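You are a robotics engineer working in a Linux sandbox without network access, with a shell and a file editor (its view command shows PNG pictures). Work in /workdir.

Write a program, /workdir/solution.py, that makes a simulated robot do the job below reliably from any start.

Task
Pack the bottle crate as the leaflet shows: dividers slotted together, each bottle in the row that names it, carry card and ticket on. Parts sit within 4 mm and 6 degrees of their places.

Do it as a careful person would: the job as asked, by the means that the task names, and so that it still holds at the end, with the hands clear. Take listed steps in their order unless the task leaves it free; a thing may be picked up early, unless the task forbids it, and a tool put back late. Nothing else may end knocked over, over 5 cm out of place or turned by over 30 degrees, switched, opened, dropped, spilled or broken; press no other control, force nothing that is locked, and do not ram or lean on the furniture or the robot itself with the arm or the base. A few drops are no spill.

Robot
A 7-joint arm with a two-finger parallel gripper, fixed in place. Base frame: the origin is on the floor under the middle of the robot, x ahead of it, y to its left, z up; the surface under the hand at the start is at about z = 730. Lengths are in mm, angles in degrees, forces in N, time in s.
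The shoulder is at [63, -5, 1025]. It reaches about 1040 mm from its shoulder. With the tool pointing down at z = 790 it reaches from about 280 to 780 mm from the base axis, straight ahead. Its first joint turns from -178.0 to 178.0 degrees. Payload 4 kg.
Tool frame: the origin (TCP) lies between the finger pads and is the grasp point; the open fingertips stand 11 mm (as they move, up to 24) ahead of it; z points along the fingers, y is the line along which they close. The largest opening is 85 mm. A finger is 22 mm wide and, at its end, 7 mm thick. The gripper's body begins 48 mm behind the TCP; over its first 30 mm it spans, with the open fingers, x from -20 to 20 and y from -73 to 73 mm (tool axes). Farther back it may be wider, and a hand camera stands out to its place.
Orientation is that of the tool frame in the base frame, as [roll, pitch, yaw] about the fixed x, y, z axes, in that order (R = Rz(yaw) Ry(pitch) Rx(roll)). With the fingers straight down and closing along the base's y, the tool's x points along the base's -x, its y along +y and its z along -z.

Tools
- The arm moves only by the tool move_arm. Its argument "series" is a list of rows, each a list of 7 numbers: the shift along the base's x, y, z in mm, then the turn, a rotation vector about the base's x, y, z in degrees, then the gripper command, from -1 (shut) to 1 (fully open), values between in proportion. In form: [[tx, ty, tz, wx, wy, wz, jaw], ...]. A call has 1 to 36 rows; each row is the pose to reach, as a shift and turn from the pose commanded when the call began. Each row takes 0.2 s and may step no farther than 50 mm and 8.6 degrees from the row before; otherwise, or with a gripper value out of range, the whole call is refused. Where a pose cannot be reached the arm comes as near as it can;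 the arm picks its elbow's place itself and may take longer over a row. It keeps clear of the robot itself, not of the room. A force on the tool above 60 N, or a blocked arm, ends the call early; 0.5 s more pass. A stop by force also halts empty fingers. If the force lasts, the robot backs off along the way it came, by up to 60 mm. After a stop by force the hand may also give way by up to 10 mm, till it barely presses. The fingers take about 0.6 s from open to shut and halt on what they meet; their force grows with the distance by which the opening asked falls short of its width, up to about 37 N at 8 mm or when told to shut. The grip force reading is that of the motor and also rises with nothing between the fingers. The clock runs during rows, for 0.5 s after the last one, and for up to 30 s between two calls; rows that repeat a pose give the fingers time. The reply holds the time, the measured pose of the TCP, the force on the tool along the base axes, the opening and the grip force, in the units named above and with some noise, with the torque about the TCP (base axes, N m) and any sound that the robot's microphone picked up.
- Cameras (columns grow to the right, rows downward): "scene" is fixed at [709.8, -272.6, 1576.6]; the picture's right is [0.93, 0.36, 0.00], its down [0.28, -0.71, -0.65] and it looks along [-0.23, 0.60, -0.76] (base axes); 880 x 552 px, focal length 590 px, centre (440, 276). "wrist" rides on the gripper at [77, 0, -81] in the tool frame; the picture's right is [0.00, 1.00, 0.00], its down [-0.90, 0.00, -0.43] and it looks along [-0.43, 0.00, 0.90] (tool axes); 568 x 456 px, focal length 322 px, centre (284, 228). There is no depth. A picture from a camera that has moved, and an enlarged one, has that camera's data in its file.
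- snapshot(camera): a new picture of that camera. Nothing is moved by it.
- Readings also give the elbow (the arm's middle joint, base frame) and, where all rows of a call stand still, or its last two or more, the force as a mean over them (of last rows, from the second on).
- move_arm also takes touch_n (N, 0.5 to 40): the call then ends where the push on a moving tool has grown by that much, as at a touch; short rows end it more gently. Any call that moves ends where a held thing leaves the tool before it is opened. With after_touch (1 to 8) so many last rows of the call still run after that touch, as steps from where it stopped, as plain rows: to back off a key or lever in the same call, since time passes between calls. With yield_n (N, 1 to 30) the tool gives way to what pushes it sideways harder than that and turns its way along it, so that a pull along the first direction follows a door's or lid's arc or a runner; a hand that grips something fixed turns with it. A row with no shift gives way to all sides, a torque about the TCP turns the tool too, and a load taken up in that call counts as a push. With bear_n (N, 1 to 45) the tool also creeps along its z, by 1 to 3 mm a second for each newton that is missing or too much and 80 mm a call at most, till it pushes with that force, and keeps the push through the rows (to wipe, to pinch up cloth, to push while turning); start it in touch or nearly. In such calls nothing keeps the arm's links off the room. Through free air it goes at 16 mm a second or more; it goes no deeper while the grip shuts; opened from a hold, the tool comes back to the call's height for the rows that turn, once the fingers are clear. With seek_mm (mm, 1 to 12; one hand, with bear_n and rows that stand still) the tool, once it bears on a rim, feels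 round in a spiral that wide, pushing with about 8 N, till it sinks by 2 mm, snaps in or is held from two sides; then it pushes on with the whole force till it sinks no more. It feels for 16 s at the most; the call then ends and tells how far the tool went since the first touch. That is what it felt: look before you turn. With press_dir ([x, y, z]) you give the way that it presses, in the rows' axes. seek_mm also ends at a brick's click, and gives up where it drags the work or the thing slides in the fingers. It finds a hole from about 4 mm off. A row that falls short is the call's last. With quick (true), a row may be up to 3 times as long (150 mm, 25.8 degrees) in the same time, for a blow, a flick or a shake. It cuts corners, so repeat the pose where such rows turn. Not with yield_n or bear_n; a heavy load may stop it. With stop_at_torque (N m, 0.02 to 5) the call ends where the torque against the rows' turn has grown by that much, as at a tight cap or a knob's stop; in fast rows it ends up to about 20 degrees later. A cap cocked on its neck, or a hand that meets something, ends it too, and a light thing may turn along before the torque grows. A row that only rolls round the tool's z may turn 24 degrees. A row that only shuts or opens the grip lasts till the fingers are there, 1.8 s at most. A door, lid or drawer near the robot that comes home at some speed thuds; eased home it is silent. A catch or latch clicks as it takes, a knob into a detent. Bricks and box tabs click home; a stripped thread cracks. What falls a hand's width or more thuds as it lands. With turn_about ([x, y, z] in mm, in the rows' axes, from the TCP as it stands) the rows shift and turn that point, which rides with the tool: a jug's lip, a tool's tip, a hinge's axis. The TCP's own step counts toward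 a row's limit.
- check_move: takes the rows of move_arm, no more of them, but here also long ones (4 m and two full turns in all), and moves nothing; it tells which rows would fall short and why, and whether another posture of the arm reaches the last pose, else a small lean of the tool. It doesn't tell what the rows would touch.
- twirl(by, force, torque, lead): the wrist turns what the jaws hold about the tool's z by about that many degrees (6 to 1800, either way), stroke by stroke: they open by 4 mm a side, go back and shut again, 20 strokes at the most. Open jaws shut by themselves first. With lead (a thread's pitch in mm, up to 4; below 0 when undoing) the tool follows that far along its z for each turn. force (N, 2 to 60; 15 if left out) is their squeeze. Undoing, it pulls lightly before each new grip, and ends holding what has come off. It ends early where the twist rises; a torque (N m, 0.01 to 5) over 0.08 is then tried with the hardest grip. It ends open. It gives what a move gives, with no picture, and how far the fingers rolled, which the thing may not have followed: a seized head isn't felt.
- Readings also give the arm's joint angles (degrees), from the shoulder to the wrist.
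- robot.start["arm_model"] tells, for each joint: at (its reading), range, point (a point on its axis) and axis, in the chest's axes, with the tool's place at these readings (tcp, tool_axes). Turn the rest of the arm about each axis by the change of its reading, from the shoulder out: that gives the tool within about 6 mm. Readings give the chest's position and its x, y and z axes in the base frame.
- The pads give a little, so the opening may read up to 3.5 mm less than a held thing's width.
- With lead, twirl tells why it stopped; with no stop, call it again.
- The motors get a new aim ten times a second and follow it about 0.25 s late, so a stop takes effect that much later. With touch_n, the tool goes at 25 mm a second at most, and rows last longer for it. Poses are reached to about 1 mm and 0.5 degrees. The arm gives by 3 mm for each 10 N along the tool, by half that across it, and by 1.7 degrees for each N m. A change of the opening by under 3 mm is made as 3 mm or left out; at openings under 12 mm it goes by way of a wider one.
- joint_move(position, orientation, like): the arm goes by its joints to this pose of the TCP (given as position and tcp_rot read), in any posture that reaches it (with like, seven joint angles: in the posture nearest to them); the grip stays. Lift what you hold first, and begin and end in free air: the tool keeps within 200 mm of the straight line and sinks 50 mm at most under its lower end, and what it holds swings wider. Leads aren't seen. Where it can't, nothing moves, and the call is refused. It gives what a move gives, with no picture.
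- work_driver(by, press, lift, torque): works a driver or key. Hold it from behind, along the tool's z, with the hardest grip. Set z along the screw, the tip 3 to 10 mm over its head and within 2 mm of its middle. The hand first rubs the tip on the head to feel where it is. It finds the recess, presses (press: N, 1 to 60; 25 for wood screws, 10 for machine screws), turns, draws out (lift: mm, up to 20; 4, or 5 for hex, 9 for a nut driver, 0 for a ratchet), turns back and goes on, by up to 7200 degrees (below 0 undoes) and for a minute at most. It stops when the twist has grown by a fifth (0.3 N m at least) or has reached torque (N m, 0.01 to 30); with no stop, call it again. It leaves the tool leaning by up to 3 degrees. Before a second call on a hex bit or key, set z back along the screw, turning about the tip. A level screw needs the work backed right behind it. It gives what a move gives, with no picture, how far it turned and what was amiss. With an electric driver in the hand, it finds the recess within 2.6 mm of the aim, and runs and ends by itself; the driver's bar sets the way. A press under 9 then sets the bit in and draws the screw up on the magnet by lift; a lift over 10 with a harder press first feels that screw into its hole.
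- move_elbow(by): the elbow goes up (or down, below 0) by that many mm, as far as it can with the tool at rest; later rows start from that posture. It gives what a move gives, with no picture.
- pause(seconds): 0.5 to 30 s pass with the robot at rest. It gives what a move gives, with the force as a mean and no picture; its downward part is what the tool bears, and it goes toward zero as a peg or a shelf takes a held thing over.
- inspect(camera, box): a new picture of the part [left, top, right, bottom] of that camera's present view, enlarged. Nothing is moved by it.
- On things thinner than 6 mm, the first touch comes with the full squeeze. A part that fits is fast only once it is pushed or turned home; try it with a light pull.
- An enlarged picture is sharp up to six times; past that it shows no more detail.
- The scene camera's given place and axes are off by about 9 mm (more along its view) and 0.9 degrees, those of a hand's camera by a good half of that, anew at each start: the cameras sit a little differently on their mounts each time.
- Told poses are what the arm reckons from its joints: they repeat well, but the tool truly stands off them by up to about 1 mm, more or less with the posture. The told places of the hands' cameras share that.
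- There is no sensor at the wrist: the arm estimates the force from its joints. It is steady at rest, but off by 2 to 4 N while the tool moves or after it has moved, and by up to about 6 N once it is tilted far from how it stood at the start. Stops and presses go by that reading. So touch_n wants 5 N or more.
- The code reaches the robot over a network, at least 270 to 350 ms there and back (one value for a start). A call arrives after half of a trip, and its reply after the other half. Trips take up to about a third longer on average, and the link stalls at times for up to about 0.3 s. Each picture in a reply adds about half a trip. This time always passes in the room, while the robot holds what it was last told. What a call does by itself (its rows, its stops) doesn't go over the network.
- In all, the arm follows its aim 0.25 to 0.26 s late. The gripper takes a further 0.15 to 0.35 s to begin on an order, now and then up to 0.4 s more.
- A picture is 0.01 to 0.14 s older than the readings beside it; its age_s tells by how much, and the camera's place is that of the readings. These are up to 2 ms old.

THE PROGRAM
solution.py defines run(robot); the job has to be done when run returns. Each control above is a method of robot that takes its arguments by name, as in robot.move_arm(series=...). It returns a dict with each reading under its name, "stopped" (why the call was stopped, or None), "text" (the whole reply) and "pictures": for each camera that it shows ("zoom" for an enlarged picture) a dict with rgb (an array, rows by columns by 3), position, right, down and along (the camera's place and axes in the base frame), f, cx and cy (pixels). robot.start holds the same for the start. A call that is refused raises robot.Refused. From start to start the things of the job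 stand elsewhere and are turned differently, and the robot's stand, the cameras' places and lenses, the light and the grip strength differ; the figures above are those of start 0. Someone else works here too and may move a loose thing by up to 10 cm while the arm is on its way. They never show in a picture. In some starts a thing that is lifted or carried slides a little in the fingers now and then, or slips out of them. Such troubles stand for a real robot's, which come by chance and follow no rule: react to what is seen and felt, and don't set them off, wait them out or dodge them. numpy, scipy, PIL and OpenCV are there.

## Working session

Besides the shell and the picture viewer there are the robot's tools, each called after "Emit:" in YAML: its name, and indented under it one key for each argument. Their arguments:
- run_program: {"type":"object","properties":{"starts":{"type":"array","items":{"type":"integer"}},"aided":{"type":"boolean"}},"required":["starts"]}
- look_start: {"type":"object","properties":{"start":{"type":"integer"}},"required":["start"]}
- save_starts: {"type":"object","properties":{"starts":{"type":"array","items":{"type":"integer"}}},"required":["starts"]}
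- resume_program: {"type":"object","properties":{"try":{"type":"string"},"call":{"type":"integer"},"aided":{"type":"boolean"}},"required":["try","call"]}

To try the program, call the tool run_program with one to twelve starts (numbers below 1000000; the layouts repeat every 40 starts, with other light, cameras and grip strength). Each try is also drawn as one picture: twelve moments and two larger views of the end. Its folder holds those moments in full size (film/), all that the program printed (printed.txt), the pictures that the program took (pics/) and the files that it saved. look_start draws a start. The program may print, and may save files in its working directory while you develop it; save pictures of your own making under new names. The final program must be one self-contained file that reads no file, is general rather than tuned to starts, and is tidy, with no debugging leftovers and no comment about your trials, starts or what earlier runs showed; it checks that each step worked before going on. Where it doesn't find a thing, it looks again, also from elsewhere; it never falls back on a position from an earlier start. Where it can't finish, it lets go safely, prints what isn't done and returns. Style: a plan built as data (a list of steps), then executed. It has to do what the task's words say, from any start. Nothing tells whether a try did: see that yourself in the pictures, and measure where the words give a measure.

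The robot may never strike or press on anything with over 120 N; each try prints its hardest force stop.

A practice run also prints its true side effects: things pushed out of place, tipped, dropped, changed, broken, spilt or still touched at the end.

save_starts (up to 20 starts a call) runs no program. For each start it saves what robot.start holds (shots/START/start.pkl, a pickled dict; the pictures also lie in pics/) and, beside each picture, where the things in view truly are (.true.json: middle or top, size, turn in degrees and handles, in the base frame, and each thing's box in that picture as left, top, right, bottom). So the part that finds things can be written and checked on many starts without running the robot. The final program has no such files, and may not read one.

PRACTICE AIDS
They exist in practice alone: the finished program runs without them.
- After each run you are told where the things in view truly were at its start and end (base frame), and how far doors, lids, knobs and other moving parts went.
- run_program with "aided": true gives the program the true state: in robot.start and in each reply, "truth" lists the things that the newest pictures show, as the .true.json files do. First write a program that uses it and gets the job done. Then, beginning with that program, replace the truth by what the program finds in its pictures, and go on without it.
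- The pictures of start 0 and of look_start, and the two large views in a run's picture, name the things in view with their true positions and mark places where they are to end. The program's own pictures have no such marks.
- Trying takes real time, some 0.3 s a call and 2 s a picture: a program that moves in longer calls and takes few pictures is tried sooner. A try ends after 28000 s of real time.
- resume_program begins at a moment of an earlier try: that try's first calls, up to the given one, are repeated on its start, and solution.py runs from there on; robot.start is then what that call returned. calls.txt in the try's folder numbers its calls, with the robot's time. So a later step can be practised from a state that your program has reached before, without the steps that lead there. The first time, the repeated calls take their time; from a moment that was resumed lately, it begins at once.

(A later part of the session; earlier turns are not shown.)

```bash
cd /workdir && ls && wc -l src/*.py && cat mk.sh && cat src/f_job.py
```

```text
__pycache__
b1.py
b2.py
b3.py
b4.py
b5.py
base.py
cal0.py
chk.py
collect.py
crate0.py
data.py
dev.py
ev.py
final.py
geo.py
grip0.py
lib.py
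mk.sh
mont.py
ortho0.py
pics
prof.py
proto.py
proto2.py
reach0.py
res.py
runs
sh.py
shots
show.py
solution.py
src
src_v020
start0
t1.py
t10.py
t11.py
t12.py
t13.py
t14.py
t15.py
t16.py
t2.py
t20.py
t21.py
t22.py
t23.py
t24.py
t25.py
t26.py
t3.py
t4.py
t5.py
t6.py
t7.py
t8.py
t9.py
tmp
   98 src/a_geometry.py
  155 src/b_arm.py
  206 src/c_shapes.py
  272 src/d_vision.py
  160 src/e_finding.py
  559 src/f_job.py
 1450 total
cd /workdir; cat src/[a-y]_*.py > final.py; if [ "$1" = final ]; then cp final.py solution.py; else cat final.py dev.py > solution.py; fi; python -m py_compile solution.py && wc -l solution.py
# ---------------------------------------------------------------- the plan

Step = namedtuple("Step", "shape place name")      # place: the thing's pose in the crate's frame
Grip = namedtuple("Grip", "depth opening width")   # how far the fingertips reach down it, opening before, width held
GRIPS = {LONG: Grip(18, 20, 3), SHORT: Grip(18, 20, 3), BOTTLE: Grip(21, 40, 24.6),
         CARD: Grip(20, 24, 6), TICKET: Grip(14, 20, 2)}

TIP = 24.0               # from the TCP to the tips of nearly shut fingers
CARRY = 145.0            # of a carried thing's foot over the table: clear of the bottles
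CARD_PLACE, TICKET_PLACE = standing(0, 0, RIM, 90), shift(*POCKET[:2], 4)
TICKET_TILT = 22.0       # keeps the gripper clear of the carry card
ATTEMPTS = 5             # at one step
SLOT_NUDGES = [(0, -0.7), (0, -1.9), (0, 0.5), (2, -0.7), (-2, -0.7), (4, -0.7), (-4, -0.7)]      # in the crate's frame
NUDGES = [(0, 0), (0, 0), (2.5, 0), (-2.5, 0), (0, 2), (0, -2)]      # in the thing's frame, when it won't go in


def make_plan(rows):
    """The leaflet's steps. rows: for each kind of bottle, where its row lies along the crate."""
    plan = [Step(LONG, shift(0, y, FLOOR), LONG.name) for y in (25, -25)]
    plan += [Step(SHORT, standing(x, 0, FLOOR, 90), SHORT.name) for x in (0, -50, 50)]
    plan += [Step(BOTTLE, shift(rows[kind], y, FLOOR), kind) for kind in TINTS for y in CELLS]
    plan += [Step(CARD, CARD_PLACE, CARD.name), Step(TICKET, TICKET_PLACE, TICKET.name)]
    return plan


def entry_of(step):
    """The pose in the crate's frame to which the hand brings the thing."""
    return shift(*POCKET) @ turn(x=TICKET_TILT) if step.shape is TICKET else step.place


# ---------------------------------------------------------------- doing it

class Packer:
    """Keeps track of the crate, the loose things and what is in the hand, and carries out the steps."""

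    def __init__(self, robot):
        self.robot, self.arm = robot, Arm(robot)
        self.lens = Lens(inv(self.arm.pose) @ camera_pose(robot.start["pictures"]["wrist"]))
        self.crate, self.loose = None, []
        self.spots = []          # where the bottles and dividers stood at first
        self.done, self.todo = [], make_plan(dict(zip(TINTS, ROWS)))
        self.held = None         # the thing in the hand, as it stood when it was gripped
        self.hold = None         # its pose in the tool's frame
        self.seen_hold = None    # the same, as the last picture of it showed it
        self.tried = []          # the tool's poses at the crate in earlier attempts at the present step

    # ---- moving and looking

    def lowest(self, pose):
        points = [[[0, 0, TIP]], points_in([CAMERA_BOX] + WRIST_BOXES)]
        if self.held:
            points.append(apply(self.hold, points_in(self.held.shape.boxes)))
        return apply(pose, np.vstack(points))[:, 2].min()

    def card_may_be_on(self):
        return all(step.shape in (CARD, TICKET) for step in self.todo)

    def clear_height(self):
        """A height that clears the bottles and the carry card's handle."""
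        return TABLE + CARRY + (35 if self.card_may_be_on() else 0)

    def raised(self, pose):
        return shift(z=max(0.0, self.clear_height() - self.lowest(pose))) @ pose

    def rise(self):
        if self.lowest(self.arm.aim) < self.clear_height() - 3:
            self.arm.line(self.raised(self.arm.aim))

    def travel(self, goal):
        """Go over everything to a pose, or to above it if it is low."""
        self.rise()
        if not self.arm.swing(self.raised(goal)):
            self.arm.refold()
            if not self.arm.swing(self.raised(goal)):
                raise Trouble("the arm fell short of a pose")

    def view(self):
        return View(self.robot.snapshot(camera="wrist")["pictures"]["wrist"], self.lens, self.arm.width)

    def view_from(self, pose):
        self.travel(pose)
        return self.view()

    def survey(self, radius=540.0):
        """Pictures of the whole table from high up."""
        def station(azimuth):
            return hand(self.arm.around(radius, azimuth, 1120), azimuth + 90, 15)

        here = self.arm.polar(self.arm.aim)[1]
        self.travel(station(here))
        return [self.view_from(station(azimuth)) for azimuth in sorted(range(-55, 100, 25), reverse=bool(here > 20))]

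    def look_about(self, pose, rolls):
        """Pictures of a place from several sides."""
        views = []
        target, azimuth = [*pose[:2, 3], TABLE + 50], self.arm.polar(pose)[1]
        back = shift(*-(self.lens.mount[:3, 3] + apply(turn(y=-15), [0, 0, 310])))
        for roll in rolls:
            goals = [self.raised(hand(target, azimuth + roll, lean) @ back) for lean in (10, 0, 20, 30)]
            goal = min(goals, key=self.arm.strain)
            if self.arm.strain(goal) <= 0:
                views.append(self.view_from(goal))
        return views

    def look_at_front(self, crate):
        goals = [crate @ hand((0, -175, 200), yaw) for yaw in (0, 180)]
        return self.view_from(min(goals, key=lambda goal: 10 * self.arm.strain(goal) + abs(self.arm.roll(goal))))

    def others(self, but=None):
        things = [thing for thing in [self.crate] + self.loose if thing is not but]
        return things + ([self.held._replace(pose=self.arm.pose @ self.hold)] if self.held else [])

    # ---- finding out how things stand

    def get_to_know_crate(self):
        """Find the crate, correct the camera on it and read its labels."""
        views = self.survey()
        pose = find_crate_roughly(views)
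        if pose is None:
            views = self.survey(420.0)
            pose = find_crate_roughly(views)
        if pose is None:
            raise Trouble("the crate was not found")
        views += self.look_about(pose, (-130, -65, 0, 65, 130))
        things = [Thing(CRATE, pose, CRATE.name)]
        things[0] = things[0]._replace(pose=calibrate(self.lens, views, things)[0])
        things += find_card(views, pose[:3, 3], things)
        pose = calibrate(self.lens, views, things)[0]
        sides = sorted((pose, pose @ turn(z=180)), key=lambda side: self.arm.polar(side @ shift(y=-80))[0])
        for side in sides:
            rows = self.read_labels(side)
            if rows:
                self.crate, self.todo = Thing(filled_crate([]), side, CRATE.name), make_plan(rows)
                self.follow_crate(views)
                return views
        raise Trouble("the crate's labels could not be read")

    def read_labels(self, crate):
        """Which row each kind of bottle has, by the colours of the labels on this side; None if there are none."""
        view = self.look_at_front(crate)
        pixels = view.project(np.vstack([label_points(crate, row) for row in ROWS]))
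        corners = np.clip([pixels.min(0) - 8, pixels.max(0) + 8], 0, view.size)
        zoom = self.robot.inspect(camera="wrist", box=[int(value) for value in corners.ravel()])
        view = View(zoom["pictures"]["zoom"], self.lens, self.arm.width)
        samples = [view.colours(label_points(crate, row)) for row in ROWS]
        if min(map(len, samples)) < 20:
            return None
        pairs = match_tints([tint_of(colours) for colours in samples], list(TINTS))
        return {kind: ROWS[index] for index, kind in pairs} if len(pairs) == len(ROWS) else None

    def take_stock(self, views, steps):
        """Find in these pictures, and in closer ones, the loose things that these steps need."""
        counts, middle = Counter(step.name for step in steps), self.crate.pose[:3, 3]
        known = [self.crate]
        known += find_bottles(views, middle, [step.name for step in steps if step.shape is BOTTLE], known)
        cards = find_card(views, middle, known) if counts[CARD.name] else []
        known += cards
        if counts[LONG.name] + counts[SHORT.name]:
            beside = cards[0].pose[:3, 3] if cards else middle
            rough = find_dividers(views, beside, counts, known)
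            if rough:
                views = views + self.look_about(shift(*np.median([thing.pose[:3, 3] for thing in rough], axis=0)), (-80, 0, 80))
            known += find_dividers(views, beside, counts, known)
        if counts[TICKET.name]:
            known += find_ticket(views, middle, known)
        missing = [kind for kind in TINTS if counts[kind] > sum(thing.name == kind for thing in known)]
        self.loose = known[1:] + (find_fallen(views, middle, missing, known) if missing else [])

    def follow_crate(self, views):
        """Find the crate anew. The carry card hides most of it from above, but shows about where it is."""
        card = find_again(views, Thing(CARD, self.crate.pose @ CARD_PLACE, "")) if self.card_may_be_on() else None
        if card is not None:
            self.crate = self.crate._replace(pose=card @ inv(CARD_PLACE))
            self.check_crate(self.look_at_front(self.crate.pose), just_seen=True)
            return
        pose = find_again(views, self.crate)
        if pose is not None:
            self.crate = self.crate._replace(pose=pose)

    def check_crate(self, view, just_seen=False):
        """Follow the crate in this picture. Returns whether it is about where it was."""
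        least, leeway = (0.5, 6.0) if just_seen else (0.6, 3.0)
        found = fit([view], self.crate.shape, self.crate.pose, self.others(self.crate), span=(6.0, 6.0, 2.0))
        if found.support > least and found.count > 45 and gap(found.pose, self.crate.pose) < leeway:
            self.crate = self.crate._replace(pose=found.pose)
            return True
        return False

    # ---- taking a thing

    def choose(self, thing, step):
        """How to turn and lean the hand, so that both ends of the way are in easy reach and nothing is touched.

        Returns the thing with its x along the hand's, the tool's pose in its frame and where it is to go.
        """
        shape, grip = thing.shape, GRIPS[thing.shape]
        around = np.vstack([apply(other.pose, other.shape.outline[:, :3]) for other in self.others(thing)])
        around = around[norm(around[:, :2] - thing.pose[:2, 3], axis=1) < 150]
        boxes = gripper_boxes(grip.opening) + [CAMERA_BOX]
        options = []
        for yaw, lean in itertools.product(range(0, 360, 15 if shape is BOTTLE else 180), range(-10, 36, 5)):
            grasp = hand((0, 0, shape.height - grip.depth), 0, lean) @ shift(z=-TIP)
            source = thing.pose @ turn(z=yaw)
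            points = apply(inv(source @ grasp), around)
            touches = sum(((points > low) & (points < high)).all(1).sum() for low, high in boxes)
            for flip in (0, 180):
                entry = entry_of(step) @ turn(z=flip)
                ends = [source, self.crate.pose @ entry]
                tools = [pose @ grasp for end in ends for pose in (end, at_height(end, self.clear_height()))]
                cost = self.arm.effort(*tools) + 50 * touches + abs(lean - 2)
                cost += sum(15 for tool in self.tried if norm(rotvec(inv(tool) @ tools[2])) < 12)
                cost += (abs(self.arm.roll(tools[0]) - self.arm.roll(tools[2])) + abs(self.arm.roll(tools[0]))) / 25
                options.append((cost, thing._replace(pose=source), grasp, entry))
        return min(options, key=lambda option: option[0])[1:]

    def nearest(self, name):
        choice = [thing for thing in self.loose if thing.name == name]
        if not choice:
            raise Trouble("it was not found")
        return min(choice, key=lambda thing: (lies(thing.pose), self.arm.polar(thing.pose)[0]))

    def take(self, known, step):
        """Look closely at a thing, grip it and lift it. Returns where in the crate it is to go."""
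        thing, grasp, entry = self.choose(known, step)
        grip, others = GRIPS[step.shape], self.others(known)
        self.tried.append(self.crate.pose @ entry @ grasp)
        self.arm.jaw = self.arm.jaw_for(grip.opening)

        above = self.raised(shift(z=80) @ thing.pose @ grasp)
        stations = [above]
        if step.shape in PLATES:      # a plate shows its ends only from the side
            stations.insert(0, min((above @ shift(y=side) for side in (-45, 45)), key=lambda pose: self.arm.polar(pose)[0]))
        views = [self.view_from(pose) for pose in stations]
        found = fit_standing(views, thing, others, 8.0)
        thing = thing._replace(pose=found.pose)
        if found.support < 0.62 or (step.shape in DIVIDERS and best_rival(views, thing, others) > found.support + 0.03):
            raise Trouble("it is not where it was seen")
        if step.shape is BOTTLE and kind_of_bottle(views, thing.pose) != step.name:
            raise Trouble("another bottle stands in its place")

        self.arm.line(shift(z=grip.depth + 14) @ thing.pose @ grasp)
        if fit_standing([self.view()], thing, others, 2.0).support < 0.45:
            raise Trouble("it was moved")
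        self.pick_up(known, thing, grasp)
        return entry

    def pick_up(self, known, thing, grasp):
        """From just above a thing: go down, grip it and lift it."""
        if self.arm.feel(thing.pose @ grasp, touch=8) > 3:
            raise Trouble("the fingers met something")
        self.arm.grip(0)
        self.loose = [other for other in self.loose if other is not known]
        self.held, self.hold = thing, inv(self.arm.pose) @ thing.pose
        self.hold = inv(grasp) @ shift((grasp @ self.hold)[0, 3])      # the jaws square it and centre it
        self.check_grip()
        self.seen_hold = self.see_hold(self.view(), self.hold)
        self.arm.line(shift(z=25) @ self.arm.aim, step=6)
        self.check_grip()
        self.rise()
        self.check_grip()

    def check_grip(self):
        width = GRIPS[self.held.shape].width
        if not 0.55 * width < self.arm.width < width + 2.5:
            raise Trouble("it is not in the fingers")

    def see_hold(self, view, guess):
        """The held thing's pose in the tool's frame, as the picture shows it; None where it doesn't."""
        shape = self.held.shape
        if shape in PLATES:      # seen edge on
            return None
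        found = fit([view], shape, view.tool @ guess, free=(0, 2, 1), span=(6.0, 16.0, 1.0))
        return inv(view.tool) @ found.pose if found.support > 0.55 else None

    def check_hold(self, view):
        """Allow for the held thing having slid in the fingers."""
        self.check_grip()
        seen = None if self.seen_hold is None else self.see_hold(view, self.seen_hold)
        if seen is not None:
            x, _, z = (inv(self.seen_hold) @ seen)[:3, 3]
            slide = shift(x * (abs(x) > 1.5), 0, z * (abs(z) > 3))
            self.hold, self.seen_hold = self.hold @ slide, self.seen_hold @ slide

    # ---- standing a fallen bottle up

    def relief(self, but=None):
        front = ring(300, 0, 12, *self.arm.shoulder[:2])[:, :3]
        return Relief(self.others(but), np.vstack([front] + [spot[:3, 3] for spot in self.spots]))

    def free_spots(self):
        relief = self.relief()
        return [spot for spot in self.spots if relief.clearance(apply(spot, ring(30, 1, 16)[:, :3])) > 0]

    def choose_righting(self, bottle, known):
        """How to grip a lying bottle's cap, and where to stand it, so that the hand is clear of everything.

        Returns the tool's pose in the bottle's frame and the bottle's new pose; None if there is no room.
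        """
        relief = self.relief(known)
        fingers = points_in(gripper_boxes(GRIPS[BOTTLE].opening), 14.0)
        body = points_in([CAMERA_BOX] + WRIST_BOXES, 16.0)

        def cost(tool):
            room = min(relief.clearance(apply(tool, fingers)) + 12, relief.clearance(apply(tool, body)))
            ends = (tool, shift(z=CARRY) @ tool)
            return (25 * max(0.0, 16 - room) + max(0.0, 40 - room) / 2
                    + self.arm.effort(*ends) + 3 * max(map(self.arm.wrist_strain, ends)))

        goals = [spot @ turn(z=yaw) for spot in self.free_spots() for yaw in range(0, 360, 20)]
        options = [(200.0, None)]
        for (yaw, side), lean in itertools.product(((0, 1), (180, -1)), range(40, 91, 10)):
            grasp = hand((0, 0, 106), yaw, side * lean) @ shift(z=10 - TIP)
            first = cost(bottle.pose @ grasp) + abs(lean - 45)
            options += [(first + cost(goal @ grasp), (grasp, goal)) for goal in goals]
        return min(options, key=lambda option: option[0])[1]

    def set_down(self, place):
        """Stand the held bottle on a free spot."""
        self.travel(place @ inv(self.hold))
        self.check_hold(self.view())
        self.arm.feel(shift(z=-6) @ place @ inv(self.hold), touch=8)
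        self.loose.append(self.held._replace(pose=place))
        self.let_go()

    def make_room(self, fallen):
        """Move the standing bottle that is most in the way of a fallen one's cap to a free spot."""
        cap = fallen.pose @ shift(z=120)
        near = [thing for thing in self.loose if thing.shape is BOTTLE and not lies(thing.pose) and gap(thing.pose, cap) < 190]
        spots = [spot for spot in self.free_spots() if gap(spot, cap) > 200]
        if not near or not spots:
            raise Trouble("there is no room to stand it up")
        thing = min(near, key=lambda thing: gap(thing.pose, cap))
        spot = min(spots, key=lambda spot: abs(self.arm.polar(spot)[0] - 500))
        self.set_down(self.crate.pose @ self.take(thing, Step(BOTTLE, inv(self.crate.pose) @ spot, thing.name)))

    def stand_up(self, known):
        """Set a fallen bottle on its foot, where another thing has stood. Returns it."""
        while self.choose_righting(known, known) is None:
            self.make_room(known)
        found = fit_fallen(self.look_about(known.pose @ shift(z=70), (-70, 0, 70)), known.pose, self.others(known))
        bottle = known._replace(pose=found.pose)
        way = self.choose_righting(bottle, known)
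        if found.support < 0.62 or way is None:
            raise Trouble("it does not lie where it was seen")
        grasp, place = way
        self.arm.jaw = self.arm.jaw_for(GRIPS[BOTTLE].opening)
        self.travel(bottle.pose @ grasp)
        self.arm.line(shift(z=35) @ bottle.pose @ grasp)
        self.pick_up(known, bottle, grasp)
        self.arm.line(at_height(self.arm.aim, self.raised(place @ grasp)[2, 3] + 10))
        self.set_down(place)
        return self.loose[-1]

    # ---- putting it in

    def tool_for(self, place):
        """The tool's pose that puts the held thing at this pose in the crate's frame."""
        return self.crate.pose @ place @ inv(self.hold)

    def line_up(self, entry):
        """Bring the held thing over its place, by a fresh look at it and at the crate."""
        aside = shift(x=-110 if self.held.shape is CARD else 0)      # the card hides what is under it
        for attempt in range(3):
            view = self.view_from(self.tool_for(entry @ aside))
            self.check_hold(view)
            if self.check_crate(view, just_seen=attempt > 0):
                self.travel(self.tool_for(entry))
                return
            self.follow_crate([view] + self.look_about(self.crate.pose, self.arm.roll(self.arm.aim) + np.array([-40, 40, 0])))
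        raise Trouble("the crate is not where it was seen")

    def lower_in(self, entry):
        """Lower the held thing by touch until it is seated."""
        for nudge in NUDGES:
            self.line_up(entry @ shift(*nudge))
            short = self.arm.feel(self.tool_for(entry @ shift(*nudge, -2)), touch=10)
            self.check_grip()
            if short < GRIPS[self.held.shape].depth + (-2 if self.held.shape is CARD else 4):
                shape, tool = self.held.shape, self.arm.aim
                self.let_go()
                if short > 5:      # it stands high, or it has slid down in the fingers
                    self.press_home(tool, self.crate.pose @ entry @ shift(z=shape.height))
                return
        raise Trouble("it does not go in")

    def press_home(self, tool, top):
        """Press on the top of a thing with shut fingers, till it is as low as it should be."""
        tool = shift(*(top[:3, 3] - apply(tool, [0, 0, TIP]))) @ tool
        self.arm.grip(0)
        self.arm.line(shift(z=20) @ tool)
        short = self.arm.feel(shift(z=-3) @ tool, touch=12, step=4)
        self.rise()
        if short > 7:
            raise Trouble("it stands too high")

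    def feel_for_slot(self, entry):
        """Try the ticket's foot at several places in the pocket's mouth, and leave it where it goes deepest."""
        def depth_at(nudge):
            there = shift(*nudge) @ entry
            self.arm.line(self.tool_for(there @ shift(z=14)))
            short = self.arm.feel(self.tool_for(there @ shift(z=-9)), touch=5, step=2)
            self.check_grip()
            return 9 - short

        depths = {}
        for nudge in SLOT_NUDGES:
            depths[nudge] = depth_at(nudge)
            if depths[nudge] > 3.5:
                return
            self.arm.line(self.arm.aim @ shift(z=-6))
        if depth_at(max(depths, key=depths.get)) < -5:
            raise Trouble("it misses the pocket")

    def post_ticket(self, entry):
        """Stand the tilted ticket in the pocket's mouth, loosen the grip and ease it upright, so that it slides in."""
        self.line_up(entry @ shift(z=60))
        for height in (60, 16):
            self.arm.line(self.tool_for(entry @ shift(z=height)))
            if not self.check_crate(self.view(), just_seen=True):
                raise Trouble("the pocket is not where it was seen")
        self.feel_for_slot(entry)
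        self.held = None
        self.arm.grip(7)
        lean = np.degrees(np.arcsin(abs(self.arm.aim[:3, 2] @ self.crate.pose[:3, 0])))
        inmost = -87.5 - 0.2 * max(0.0, lean - 20)      # a leaning hand meets the carry card sooner
        self.stroke([(-94, 56, 1.5), (inmost, 58.5, 1.0), (inmost, 58.5, 1.0), (-102, 100, 15.0)])
        tool = inv(self.crate.pose) @ self.arm.aim
        if not self.ticket_sits():      # it still leans out: push it upright from in front
            self.arm.grip(0)
            self.travel(self.crate.pose @ tool)
            self.stroke([(-107, 80, 15.0), (-107, 54, 6.0), (-94, 54, 1.5), (-96, 54, 1.0), (-104, 100, 15.0)])

    def stroke(self, path):
        """Lead the fingertips along the crate's front. path: their y and z in its frame, and mm for each row."""
        for y, z, step in path:
            tips = apply(inv(self.crate.pose) @ self.arm.aim, [0, 0, TIP])
            self.arm.line(shift(*self.crate.pose[:3, :3] @ [0, y - tips[1], z - tips[2]]) @ self.arm.aim, step)

    def let_go(self):
        self.arm.grip(GRIPS[self.held.shape].width + 12)
        self.held = None
        self.rise()

    def put_back(self):
        """Free the hand: set what it still holds down where it came from."""
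        for nudge in (0, 1.5, -1.5, 0) if self.held and self.arm.width > 1 else ():
            home = self.held.pose @ shift(y=nudge) @ inv(self.hold)
            if nudge or gap(home, self.arm.aim) > 1:
                self.travel(home)
            if self.arm.feel(shift(z=-2) @ home, touch=8) < 17 or self.held.shape not in PLATES:
                break      # else the plate stands on its clips, not in them
        if self.held:
            self.let_go()
        self.rise()

    # ---- checking

    def shown_in_place(self, step, views):
        """The pose of the step's thing, if the pictures show it at or near its place; else None."""
        others = [self.crate._replace(shape=filled_crate(self.done))]
        thing = Thing(step.shape, self.crate.pose @ step.place, step.name)
        if step.shape in DIVIDERS:      # the crate holds these lengthwise
            found = fit(views, step.shape, thing.pose, others, (1, 5), (2.0, 2.0))
        else:
            found = fit_standing(views, thing, others, 5.0)
        if step.shape is BOTTLE and kind_of_bottle(views, found.pose) != step.name:
            return None
        return found.pose if found.support > 0.55 and found.count >= (120 if step.shape is CARD else 30) else None

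    def ticket_sits(self):
        """Whether the ticket's blue reaches just as high as it does when the ticket is down in the pocket."""
        view = self.look_at_front(self.crate.pose)
        self.check_crate(view)
        below, above = (blue_share([view], [blueness(view)], self.crate.pose @ TICKET_PLACE, heights)
                        for heights in ((33, 37), (52, 56)))
        return below > 0.35 and above < 0.35 * below

    def find_placed(self, step):
        """Look for the step's thing in its place: from here and, failing that, from several sides."""
        if step.shape is TICKET:
            return self.crate.pose @ step.place if self.ticket_sits() else None
        self.fill_crate(self.done + [step])
        view = self.view()
        pose = self.shown_in_place(step, [view]) if step.shape is CARD or self.check_crate(view) else None
        if pose is None:
            views = self.look_about(self.crate.pose, (-90, 0, 90))
            self.follow_crate(views)
            pose = self.shown_in_place(step, views)
        self.fill_crate(self.done)
        return pose

    def askew(self, step, pose):
        """Whether a bottle or the carry card, which have some play, should be set down anew."""
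        off = inv(self.crate.pose @ step.place) @ pose
        return step.shape in (BOTTLE, CARD) and (norm(off[:2, 3]) > 2.4 or abs(yaw_of(off)) > 3)

    # ---- the whole job

    def fill_crate(self, steps):
        self.crate = self.crate._replace(shape=filled_crate(steps))

    def carry_out(self, step, placed):
        """Do one step. placed: the thing's pose, if it is in the crate already."""
        for _ in range(3):
            if placed is not None and not self.askew(step, placed):
                return
            thing = self.nearest(step.name) if placed is None else Thing(step.shape, placed, step.name)
            entry = self.take(self.stand_up(thing) if lies(thing.pose) else thing, step)
            if step.shape is TICKET:
                self.post_ticket(entry)
            else:
                self.lower_in(entry)
            placed = self.find_placed(step)
            if placed is None:
                raise Trouble("it is not seen in its place")
        if self.askew(step, placed):
            print(f"{step.name}: it is in, but stays a little askew")

    def recover(self):
        """Free the hand and find out anew how things stand. Returns the present thing's pose, if it is in the crate."""
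        self.put_back()
        views = self.survey()
        self.follow_crate(views)
        placed = self.find_placed(self.todo[0])
        self.take_stock(views, self.todo if placed is None else self.todo[1:])
        return placed

    def work_through(self, placed=None):
        troubles = 0
        while self.todo:
            try:
                self.carry_out(self.todo[0], self.recover() if troubles else placed)
            except (Trouble, self.robot.Refused) as trouble:
                print(f"{self.todo[0].name}: {trouble}")
                troubles += 1
                if troubles == ATTEMPTS:
                    raise
            else:
                self.done.append(self.todo.pop(0))
                self.fill_crate(self.done)
                placed, troubles, self.tried = None, 0, []

    def pack(self):
        views = self.get_to_know_crate()
        self.take_stock(views, self.todo)
        self.spots = [thing.pose for thing in self.loose if thing.shape is BOTTLE or thing.shape in DIVIDERS]
        self.work_through()
        self.todo = [self.done.pop(-2)]      # the carry card lies loose, and the hand has worked beside it
        self.work_through(self.find_placed(self.todo[0]))


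def run(robot):
    packer = Packer(robot)
    try:
        packer.pack()
        print("The crate is packed.")
    except (Trouble, robot.Refused) as trouble:
        print(f"Giving up: {trouble}. Not done: {', '.join(step.name for step in packer.todo)}.")
        packer.put_back()
```

```bash
cd /workdir && cat src/e_finding.py && cat dev.py
```

```text
# ---------------------------------------------------------------- finding

TINT_LEEWAY = 3.2        # the largest tint_gap between a colour and the kind that it is taken for


def overlap(a, b):
    """Whether two things would stand in each other's way."""
    margin = -8.0 if BOTTLE in (a.shape, b.shape) else 8.0
    points = apply(inv(b.pose) @ a.pose, a.shape.outline[:, :3])[:, :2]
    return bool((np.abs(points) < b.shape.extent + margin).all(1).any())


def fit_standing(views, thing, others, reach=6.0):
    """The fit of a thing that stands upright near its given pose."""
    if thing.shape is BOTTLE:
        return fit(views, BOTTLE, thing.pose, others, (0, 1), (reach, reach))
    return fit(views, thing.shape, thing.pose, others, span=(reach, reach, 40 * reach / thing.shape.extent.max()))


def best_of(views, shape, guesses, count, others, least):
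    """Up to count things of this shape, fitted from the guesses, that are well supported and stand apart."""
    guesses = [Thing(shape, pose, shape.name) for pose in guesses]
    fits = [fit_standing(views, guess, others) for guess in guesses if not any(overlap(guess, other) for other in others)]
    most = max([found.count for found in fits] + [1])
    chosen = []
    for found in sorted(fits, key=lambda found: -found.support * min(1, 1.6 * found.count / most)):
        thing = Thing(shape, found.pose, shape.name)
        if found.support >= least and found.ends >= 0.6 * least and not any(overlap(thing, other) for other in [*others, *chosen]):
            chosen.append(thing)
    return chosen[:count]


def tint_of(colours):
    """The hue and saturation of the more colourful half of some samples, which leaves out glare and lettering."""
    hsv = cv2.cvtColor(np.float32(colours)[None] / 255, cv2.COLOR_RGB2HSV)[0]
    chroma = hsv[:, 1] * hsv[:, 2]
    hsv = hsv[chroma >= np.median(chroma)]
    return np.median(wrap(hsv[:, 0])), np.median(hsv[:, 1])


def tint_gap(tint, kind):
    return norm(np.subtract(tint, TINTS[kind]) / (12.0, 0.15))


def match_tints(tints, kinds):
    """Pairs of a tint's index and a kind, shared out so that they fit best; poor matches are left out."""
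    gaps = np.array([[tint_gap(tint, kind) for kind in kinds] for tint in tints]).reshape(len(tints), len(kinds))
    pairs = zip(*linear_sum_assignment(np.minimum(gaps, TINT_LEEWAY) ** 2))
    return [(i, kinds[k]) for i, k in pairs if gaps[i, k] < TINT_LEEWAY]


def cap_tint(views, pose, others=()):
    rings = [ring(5, z, 12, x=-7) for z in (103, 109)] if lies(pose) else [ring(radius, 115, 12) for radius in (4, 8)]
    points = apply(pose, np.vstack(rings)[:, :3])
    colours = np.vstack([view.colours(points, others) for view in views])
    return tint_of(colours) if len(colours) > 6 else (180.0, 0.0)


def kind_of_bottle(views, pose, others=()):
    tint = cap_tint(views, pose, others)
    kind = min(TINTS, key=lambda kind: tint_gap(tint, kind))
    return kind if tint_gap(tint, kind) < TINT_LEEWAY else None


def label_points(crate, row):
    return apply(crate, [(row + x, -81.5, z) for x in np.linspace(-21, 21, 22) for z in np.linspace(42, 51.5, 6)])


def blueness(view):
    """A picture of how much bluer each pixel is than what is around it, from 0 to 1."""
    blue = view.tones[..., 2] - view.tones[..., 0]
    around = cv2.medianBlur(np.uint8(np.clip(blue * 100 + 128, 0, 255)), 61) / 100 - 1.28
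    return np.float32(np.clip((blue - np.maximum(around, -0.12)) * 4 - 0.1, 0, 1))


def blue_share(views, blues, ticket, heights, others=()):
    """How blue the pictures are where the ticket's face would be at these heights."""
    face = apply(ticket, [(x, 0, z) for x in range(-27, 28, 6) for z in heights])
    samples = [view.sample(blue, view.project(face)[None])[0][view.shows(face, others)] for view, blue in zip(views, blues)]
    return np.concatenate([[0]] + samples).mean()


def best_rival(views, divider, others):
    """Dividers look alike from slot to slot: the best support for the other length, or for a place one slot along."""
    twin = SHORT if divider.shape is LONG else LONG
    rivals = [Thing(shape, divider.pose @ shift(side * x), "")
              for shape, x in ((divider.shape, 50), (twin, 30)) for side in (-1, 1)]
    return max(fit_standing(views, rival, others).support for rival in rivals)


def find_crate_roughly(views):
    """The crate, from single pictures of a camera whose error is not known yet."""
    fits = [fit([view], CRATE, pose, span=(6.0, 6.0, 3.0)) for view in views
            for pose in search([view], CRATE, TABLE, apply(view.pose, [0, -60, 480]), 260, range(0, 180, 3), 3, cell=3.0)]
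    best = max(fits, key=lambda found: found.support * min(1, found.count / 350))
    return best.pose if best.support > 0.5 else None


def find_again(views, thing):
    """The pose of the crate or the carry card, which may have been moved a little; None if it isn't seen."""
    yaws = yaw_of(thing.pose) + np.arange(-60, 61, 2)
    guesses = search(views, thing.shape, thing.pose[2, 3], thing.pose[:3, 3], 150, yaws, 12)
    found = best_of(views, thing.shape, [thing.pose] + guesses, 1, [], 0.75 if thing.shape is CARD else 0.52)
    return found[0].pose if found else None


def find_card(views, middle, others):
    guesses = search(views, CARD, TRAY, middle, 650, range(0, 180, 3), 8, others, cell=3.0)
    return best_of(views, CARD, guesses, 1, others, 0.72)


def find_dividers(views, middle, counts, others):
    found = []
    for shape in DIVIDERS:
        if counts[shape.name]:
            guesses = search(views, shape, TRAY, middle, 400, np.arange(0, 180, 1.5), 60, others + found)
            found += best_of(views, shape, guesses, counts[shape.name], others + found, 0.62)
    return found


def find_ticket(views, middle, others):
    """The ticket is the blue thing that has its edges."""
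    patch, blues = Patch(middle, 650, 3.0), [blueness(view) for view in views]
    total, weight = 0.0, 1.0
    for view, image in zip(views, blues):
        blue, seen = patch.lay(view, image, TRAY + 30, others)
        total, weight = total + blue * seen, weight + seen
    spots = patch.peaks(cv2.GaussianBlur(np.float32(total / weight), (0, 0), 3), 8, 60)
    guesses = [pose for spot in spots
               for pose in search(views, TICKET, TRAY, patch.xy[spot], 24, range(0, 180, 4), 6, others, apart=10)]
    poses = [fit_standing(views, Thing(TICKET, pose, ""), others).pose for pose in guesses]
    shares = [blue_share(views, blues, pose, (10, 16, 34, 40), others) for pose in poses]
    least = max(0.5, 0.75 * max(shares))
    return best_of(views, TICKET, [pose for pose, share in zip(poses, shares) if share > least], 1, others, 0.5)


def find_bottles(views, middle, kinds, others):
    guesses = search(views, BOTTLE, TRAY, middle, 650, [0], 36, others)
    bottles = best_of(views, BOTTLE, guesses, 18, others, 0.62)
    tints = [cap_tint(views, bottle.pose, [other for other in bottles if other is not bottle]) for bottle in bottles]
    return [bottles[index]._replace(name=kind) for index, kind in match_tints(tints, kinds)]


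def fit_fallen(views, pose, others):
    """The fit of a bottle that lies near this pose, maybe with one end on something."""
    level = fit(views, BOTTLE, pose, others, (1, 2, 3), (6.0, 7.0, 8.0))
    return fit(views, BOTTLE, level.pose, others, (0, 4, 1, 2, 3), (8.0, 10.0, 2.0, 2.0, 2.0))


def find_fallen(views, middle, kinds, others):
    guesses = search(views, FALLEN, TRAY, middle, 650, range(0, 360, 6), 16, others)
    found = []
    for seen in sorted((fit_fallen(views, pose @ LYING, others) for pose in guesses), key=lambda seen: -seen.support):
        kind = kind_of_bottle(views, seen.pose, others)
        new = all(gap(seen.pose @ inv(LYING), thing.pose @ inv(LYING)) > 35 for thing in found)
        if new and seen.support > 0.72 and seen.count > 60 and kind in kinds:
            found.append(Thing(BOTTLE, seen.pose, kind))
    return found




# ==== development logging ====
import pickle, time, traceback
_LOG=[]; _L=open('log.txt','w'); _S={'truth':[], 'tag':'start','calls':0,'t':0}
def _p(*x): print(f"[{_S['calls']} {_S['t']:.0f}s]",*[np.round(a,1) if isinstance(a,np.ndarray) else a for a in x],file=_L,flush=True)
np.set_printoptions(suppress=True,linewidth=200)
def _tp(t):
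    p=standing(t['centre'][0],t['centre'][1],t['foot_top_z'][0],t['yaw'])
    if 'crate' in t['name']: p=p@shift(y=4.4)
    if 'card' in t['name']: p=p@turn(z=90)
    return p
def _err(name,pose):
    c=[t for t in _S['truth'] if name in t['name']]
    if not c: return ''
    t=min(c,key=lambda t:gap(_tp(t),pose)); d=inv(pose)@_tp(t)
    return f"truth{np.round(d[:3,3],1)} yaw {wrap(yaw_of(d),180):.1f} tilt {t['tilt']}" if gap(_tp(t),pose)<40 else ''
_DROPS={}; _NDROPS=0; _POOL=list(range(19))
def _maybe_drop(r,k):
    p=_S['packer']; i=len(p.done)
    if i not in _DROPS or not p.held or p.lowest(p.arm.aim)<TRAY+15: return
    rows=k['series']
    if _DROPS[i]>=len(rows): _DROPS[i]-=len(rows); return
    j=_DROPS.pop(i); jaw=p.arm.jaw_for(p.arm.width+7)
    rows=[row[:6]+[jaw if m>=j-2 else row[6]] for m,row in enumerate(rows[:j+2])]
    r.move_arm(series=rows+rows[-1:]*3); out=r.move_arm(series=[[0]*6+[-1]]*4)
    out['stopped']=f'TEST DROP at {np.round(out["position"]).tolist()} crate frame {apply(inv(p.crate.pose),out["position"]).round().tolist()}'; return out
class _Robot:
    def __init__(s,r): s.r=r; s.start=r.start; s.Refused=r.Refused; _S['truth']=r.start.get('truth',[]); s.last=r.start
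    def __getattr__(s,n):
        def call(**k):
            out=_maybe_drop(s.r,k) if n=='move_arm' and _DROPS else None
            out=out or getattr(s.r,n)(**k); _S['calls']+=1
            if 't' in out: _S['t']=out['t']
            if 'truth' in out and out.get('pictures'): _S['truth']=out['truth']
            if 'position' in out:
                s.last=out
                if out['stopped']: _p('   stop:',out['stopped'][:90],np.array(out['wrist_force']),out['width'])
                if 'short' in out['text'] or 'reach' in out['text']: _p('   TEXT',out['text'][-420:].replace(chr(10),' '))
                if 'sound' in out['text'] or 'thud' in out['text']: _p('   SOUND',out['text'][-150:])
                _S['elbow']=min(_S.get('elbow',9999),out['elbow'][2])
            for p in out.get('pictures',{}).values():
                _LOG.append(dict(tag=_S['tag'],call=_S['calls'],pic={**p,'rgb':cv2.imencode('.png',p['rgb'])[1]},width=s.last['width'],truth=out.get('truth')))
            return out
        return call
def _wrap(owner,name,show):
    f=owner[name] if isinstance(owner,dict) else getattr(owner,name)
    def g(*a,**k):
        old=_S['tag']; _S['tag']=old+'/'+name
        try:
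            out=f(*a,**k); show(out,*a); return out
        finally: _S['tag']=old
    owner.__setitem__(name,g) if isinstance(owner,dict) else setattr(owner,name,g)
_G=globals()
def _fit(out,views,shape,pose,*a):
    if _S['tag'].replace('/fit_standing','').split('/')[-2] in('take','check_crate','see_hold','shown_in_place','stand_up'):
        d=inv(pose)@out.pose; _p('  ',_S['tag'].split('/')[-2],shape.name,f'sup {out.support:.2f} e {out.ends:.2f} n {out.count} d',d[:3,3],rotvec(d),_err(shape.name if shape is not BOTTLE else 'small',out.pose))
_wrap(_G,'fit',_fit)
_wrap(_G,'best_rival',lambda out,*a:_p('   rival',round(out,2)))
_wrap(_G,'blue_share',lambda out,*a:_p('   blue',round(out,2)) if 'ticket_sits' in _S['tag'] else None)
_wrap(_G,'calibrate',lambda out,lens,v,t:_p('calib',len(t),lens.error[:3,3],rotvec(lens.error).round(2).tolist(),_err('crate',out[0])))
_wrap(_G,'match_tints',lambda out,t,k:_p('tints',' '.join(f'{dict(out).get(i,"?")[:4]}:{h:.0f}/{s:.2f}' for i,(h,s) in enumerate(t))))
_wrap(Packer,'take_stock',lambda out,s,v,st:_p('stock',' '.join(f'{t.name[:5]}({t.pose[0,3]:.0f},{t.pose[1,3]:.0f})' for t in [s.crate]+s.loose)))
_wrap(Packer,'choose',lambda out,s,t,st:_p(st.name,'lean',round(float(180-tilt_of(out[1]))),'strain',round(s.arm.strain(out[0].pose@out[1],s.crate.pose@out[2]@out[1])),'joints',s.arm.joints.round()))
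_wrap(Packer,'choose_righting',lambda out,s,b,k:_p('righting',apply(b.pose,[0,0,58]),round(tilt_of(b.pose)),out and (round(180-tilt_of(out[0])),round(yaw_of(out[0])),out[1][:3,3].round(),round(yaw_of(out[1])))))
_wrap(Packer,'pick_up',lambda out,s,*a:_p('   picked',s.arm.joints.round(),s.arm.width))
_wrap(Packer,'let_go',lambda out,s,*a:_p('   let go',s.arm.joints.round()))
_wrap(Arm,'feel',lambda out,s,*a:_p('   feel short',round(out,1),s.force,s.width))
for _n in ('take','check_crate','see_hold','find_placed','shown_in_place','ticket_sits','line_up','post_ticket','survey','look_about','read_labels','press_home','stand_up','set_down'): _wrap(Packer,_n,lambda *a:None)
_run=run; _print=print
def print(*a,**k):
    _print(*a,**k)
    if 'file' not in k: _p('!!',*a)
def run(robot):
    t0=time.process_time(); packers=[]
    init=Packer.__init__
    def keep(s,r):
        init(s,r); packers.append(s); _S['packer']=s
        g=np.random.default_rng(int(r.start['pictures']['wrist']['rgb'].sum()))
        for i in g.choice(_POOL,_NDROPS,replace=False): _DROPS[int(i)]=int(g.integers(1,24))
    Packer.__init__=keep
    try: _run(_Robot(robot))
    finally:
        _p('end cpu',round(time.process_time()-t0),'lowest elbow',_S.get('elbow'))
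        pickle.dump(dict(log=_LOG,truth=robot.start.get('truth'),mount=packers[0].lens.mount,error=packers[0].lens.error,crate=packers[0].crate and packers[0].crate.pose,start={k:v for k,v in robot.start.items() if k!='pictures'}),open('data.pkl','wb'))
```

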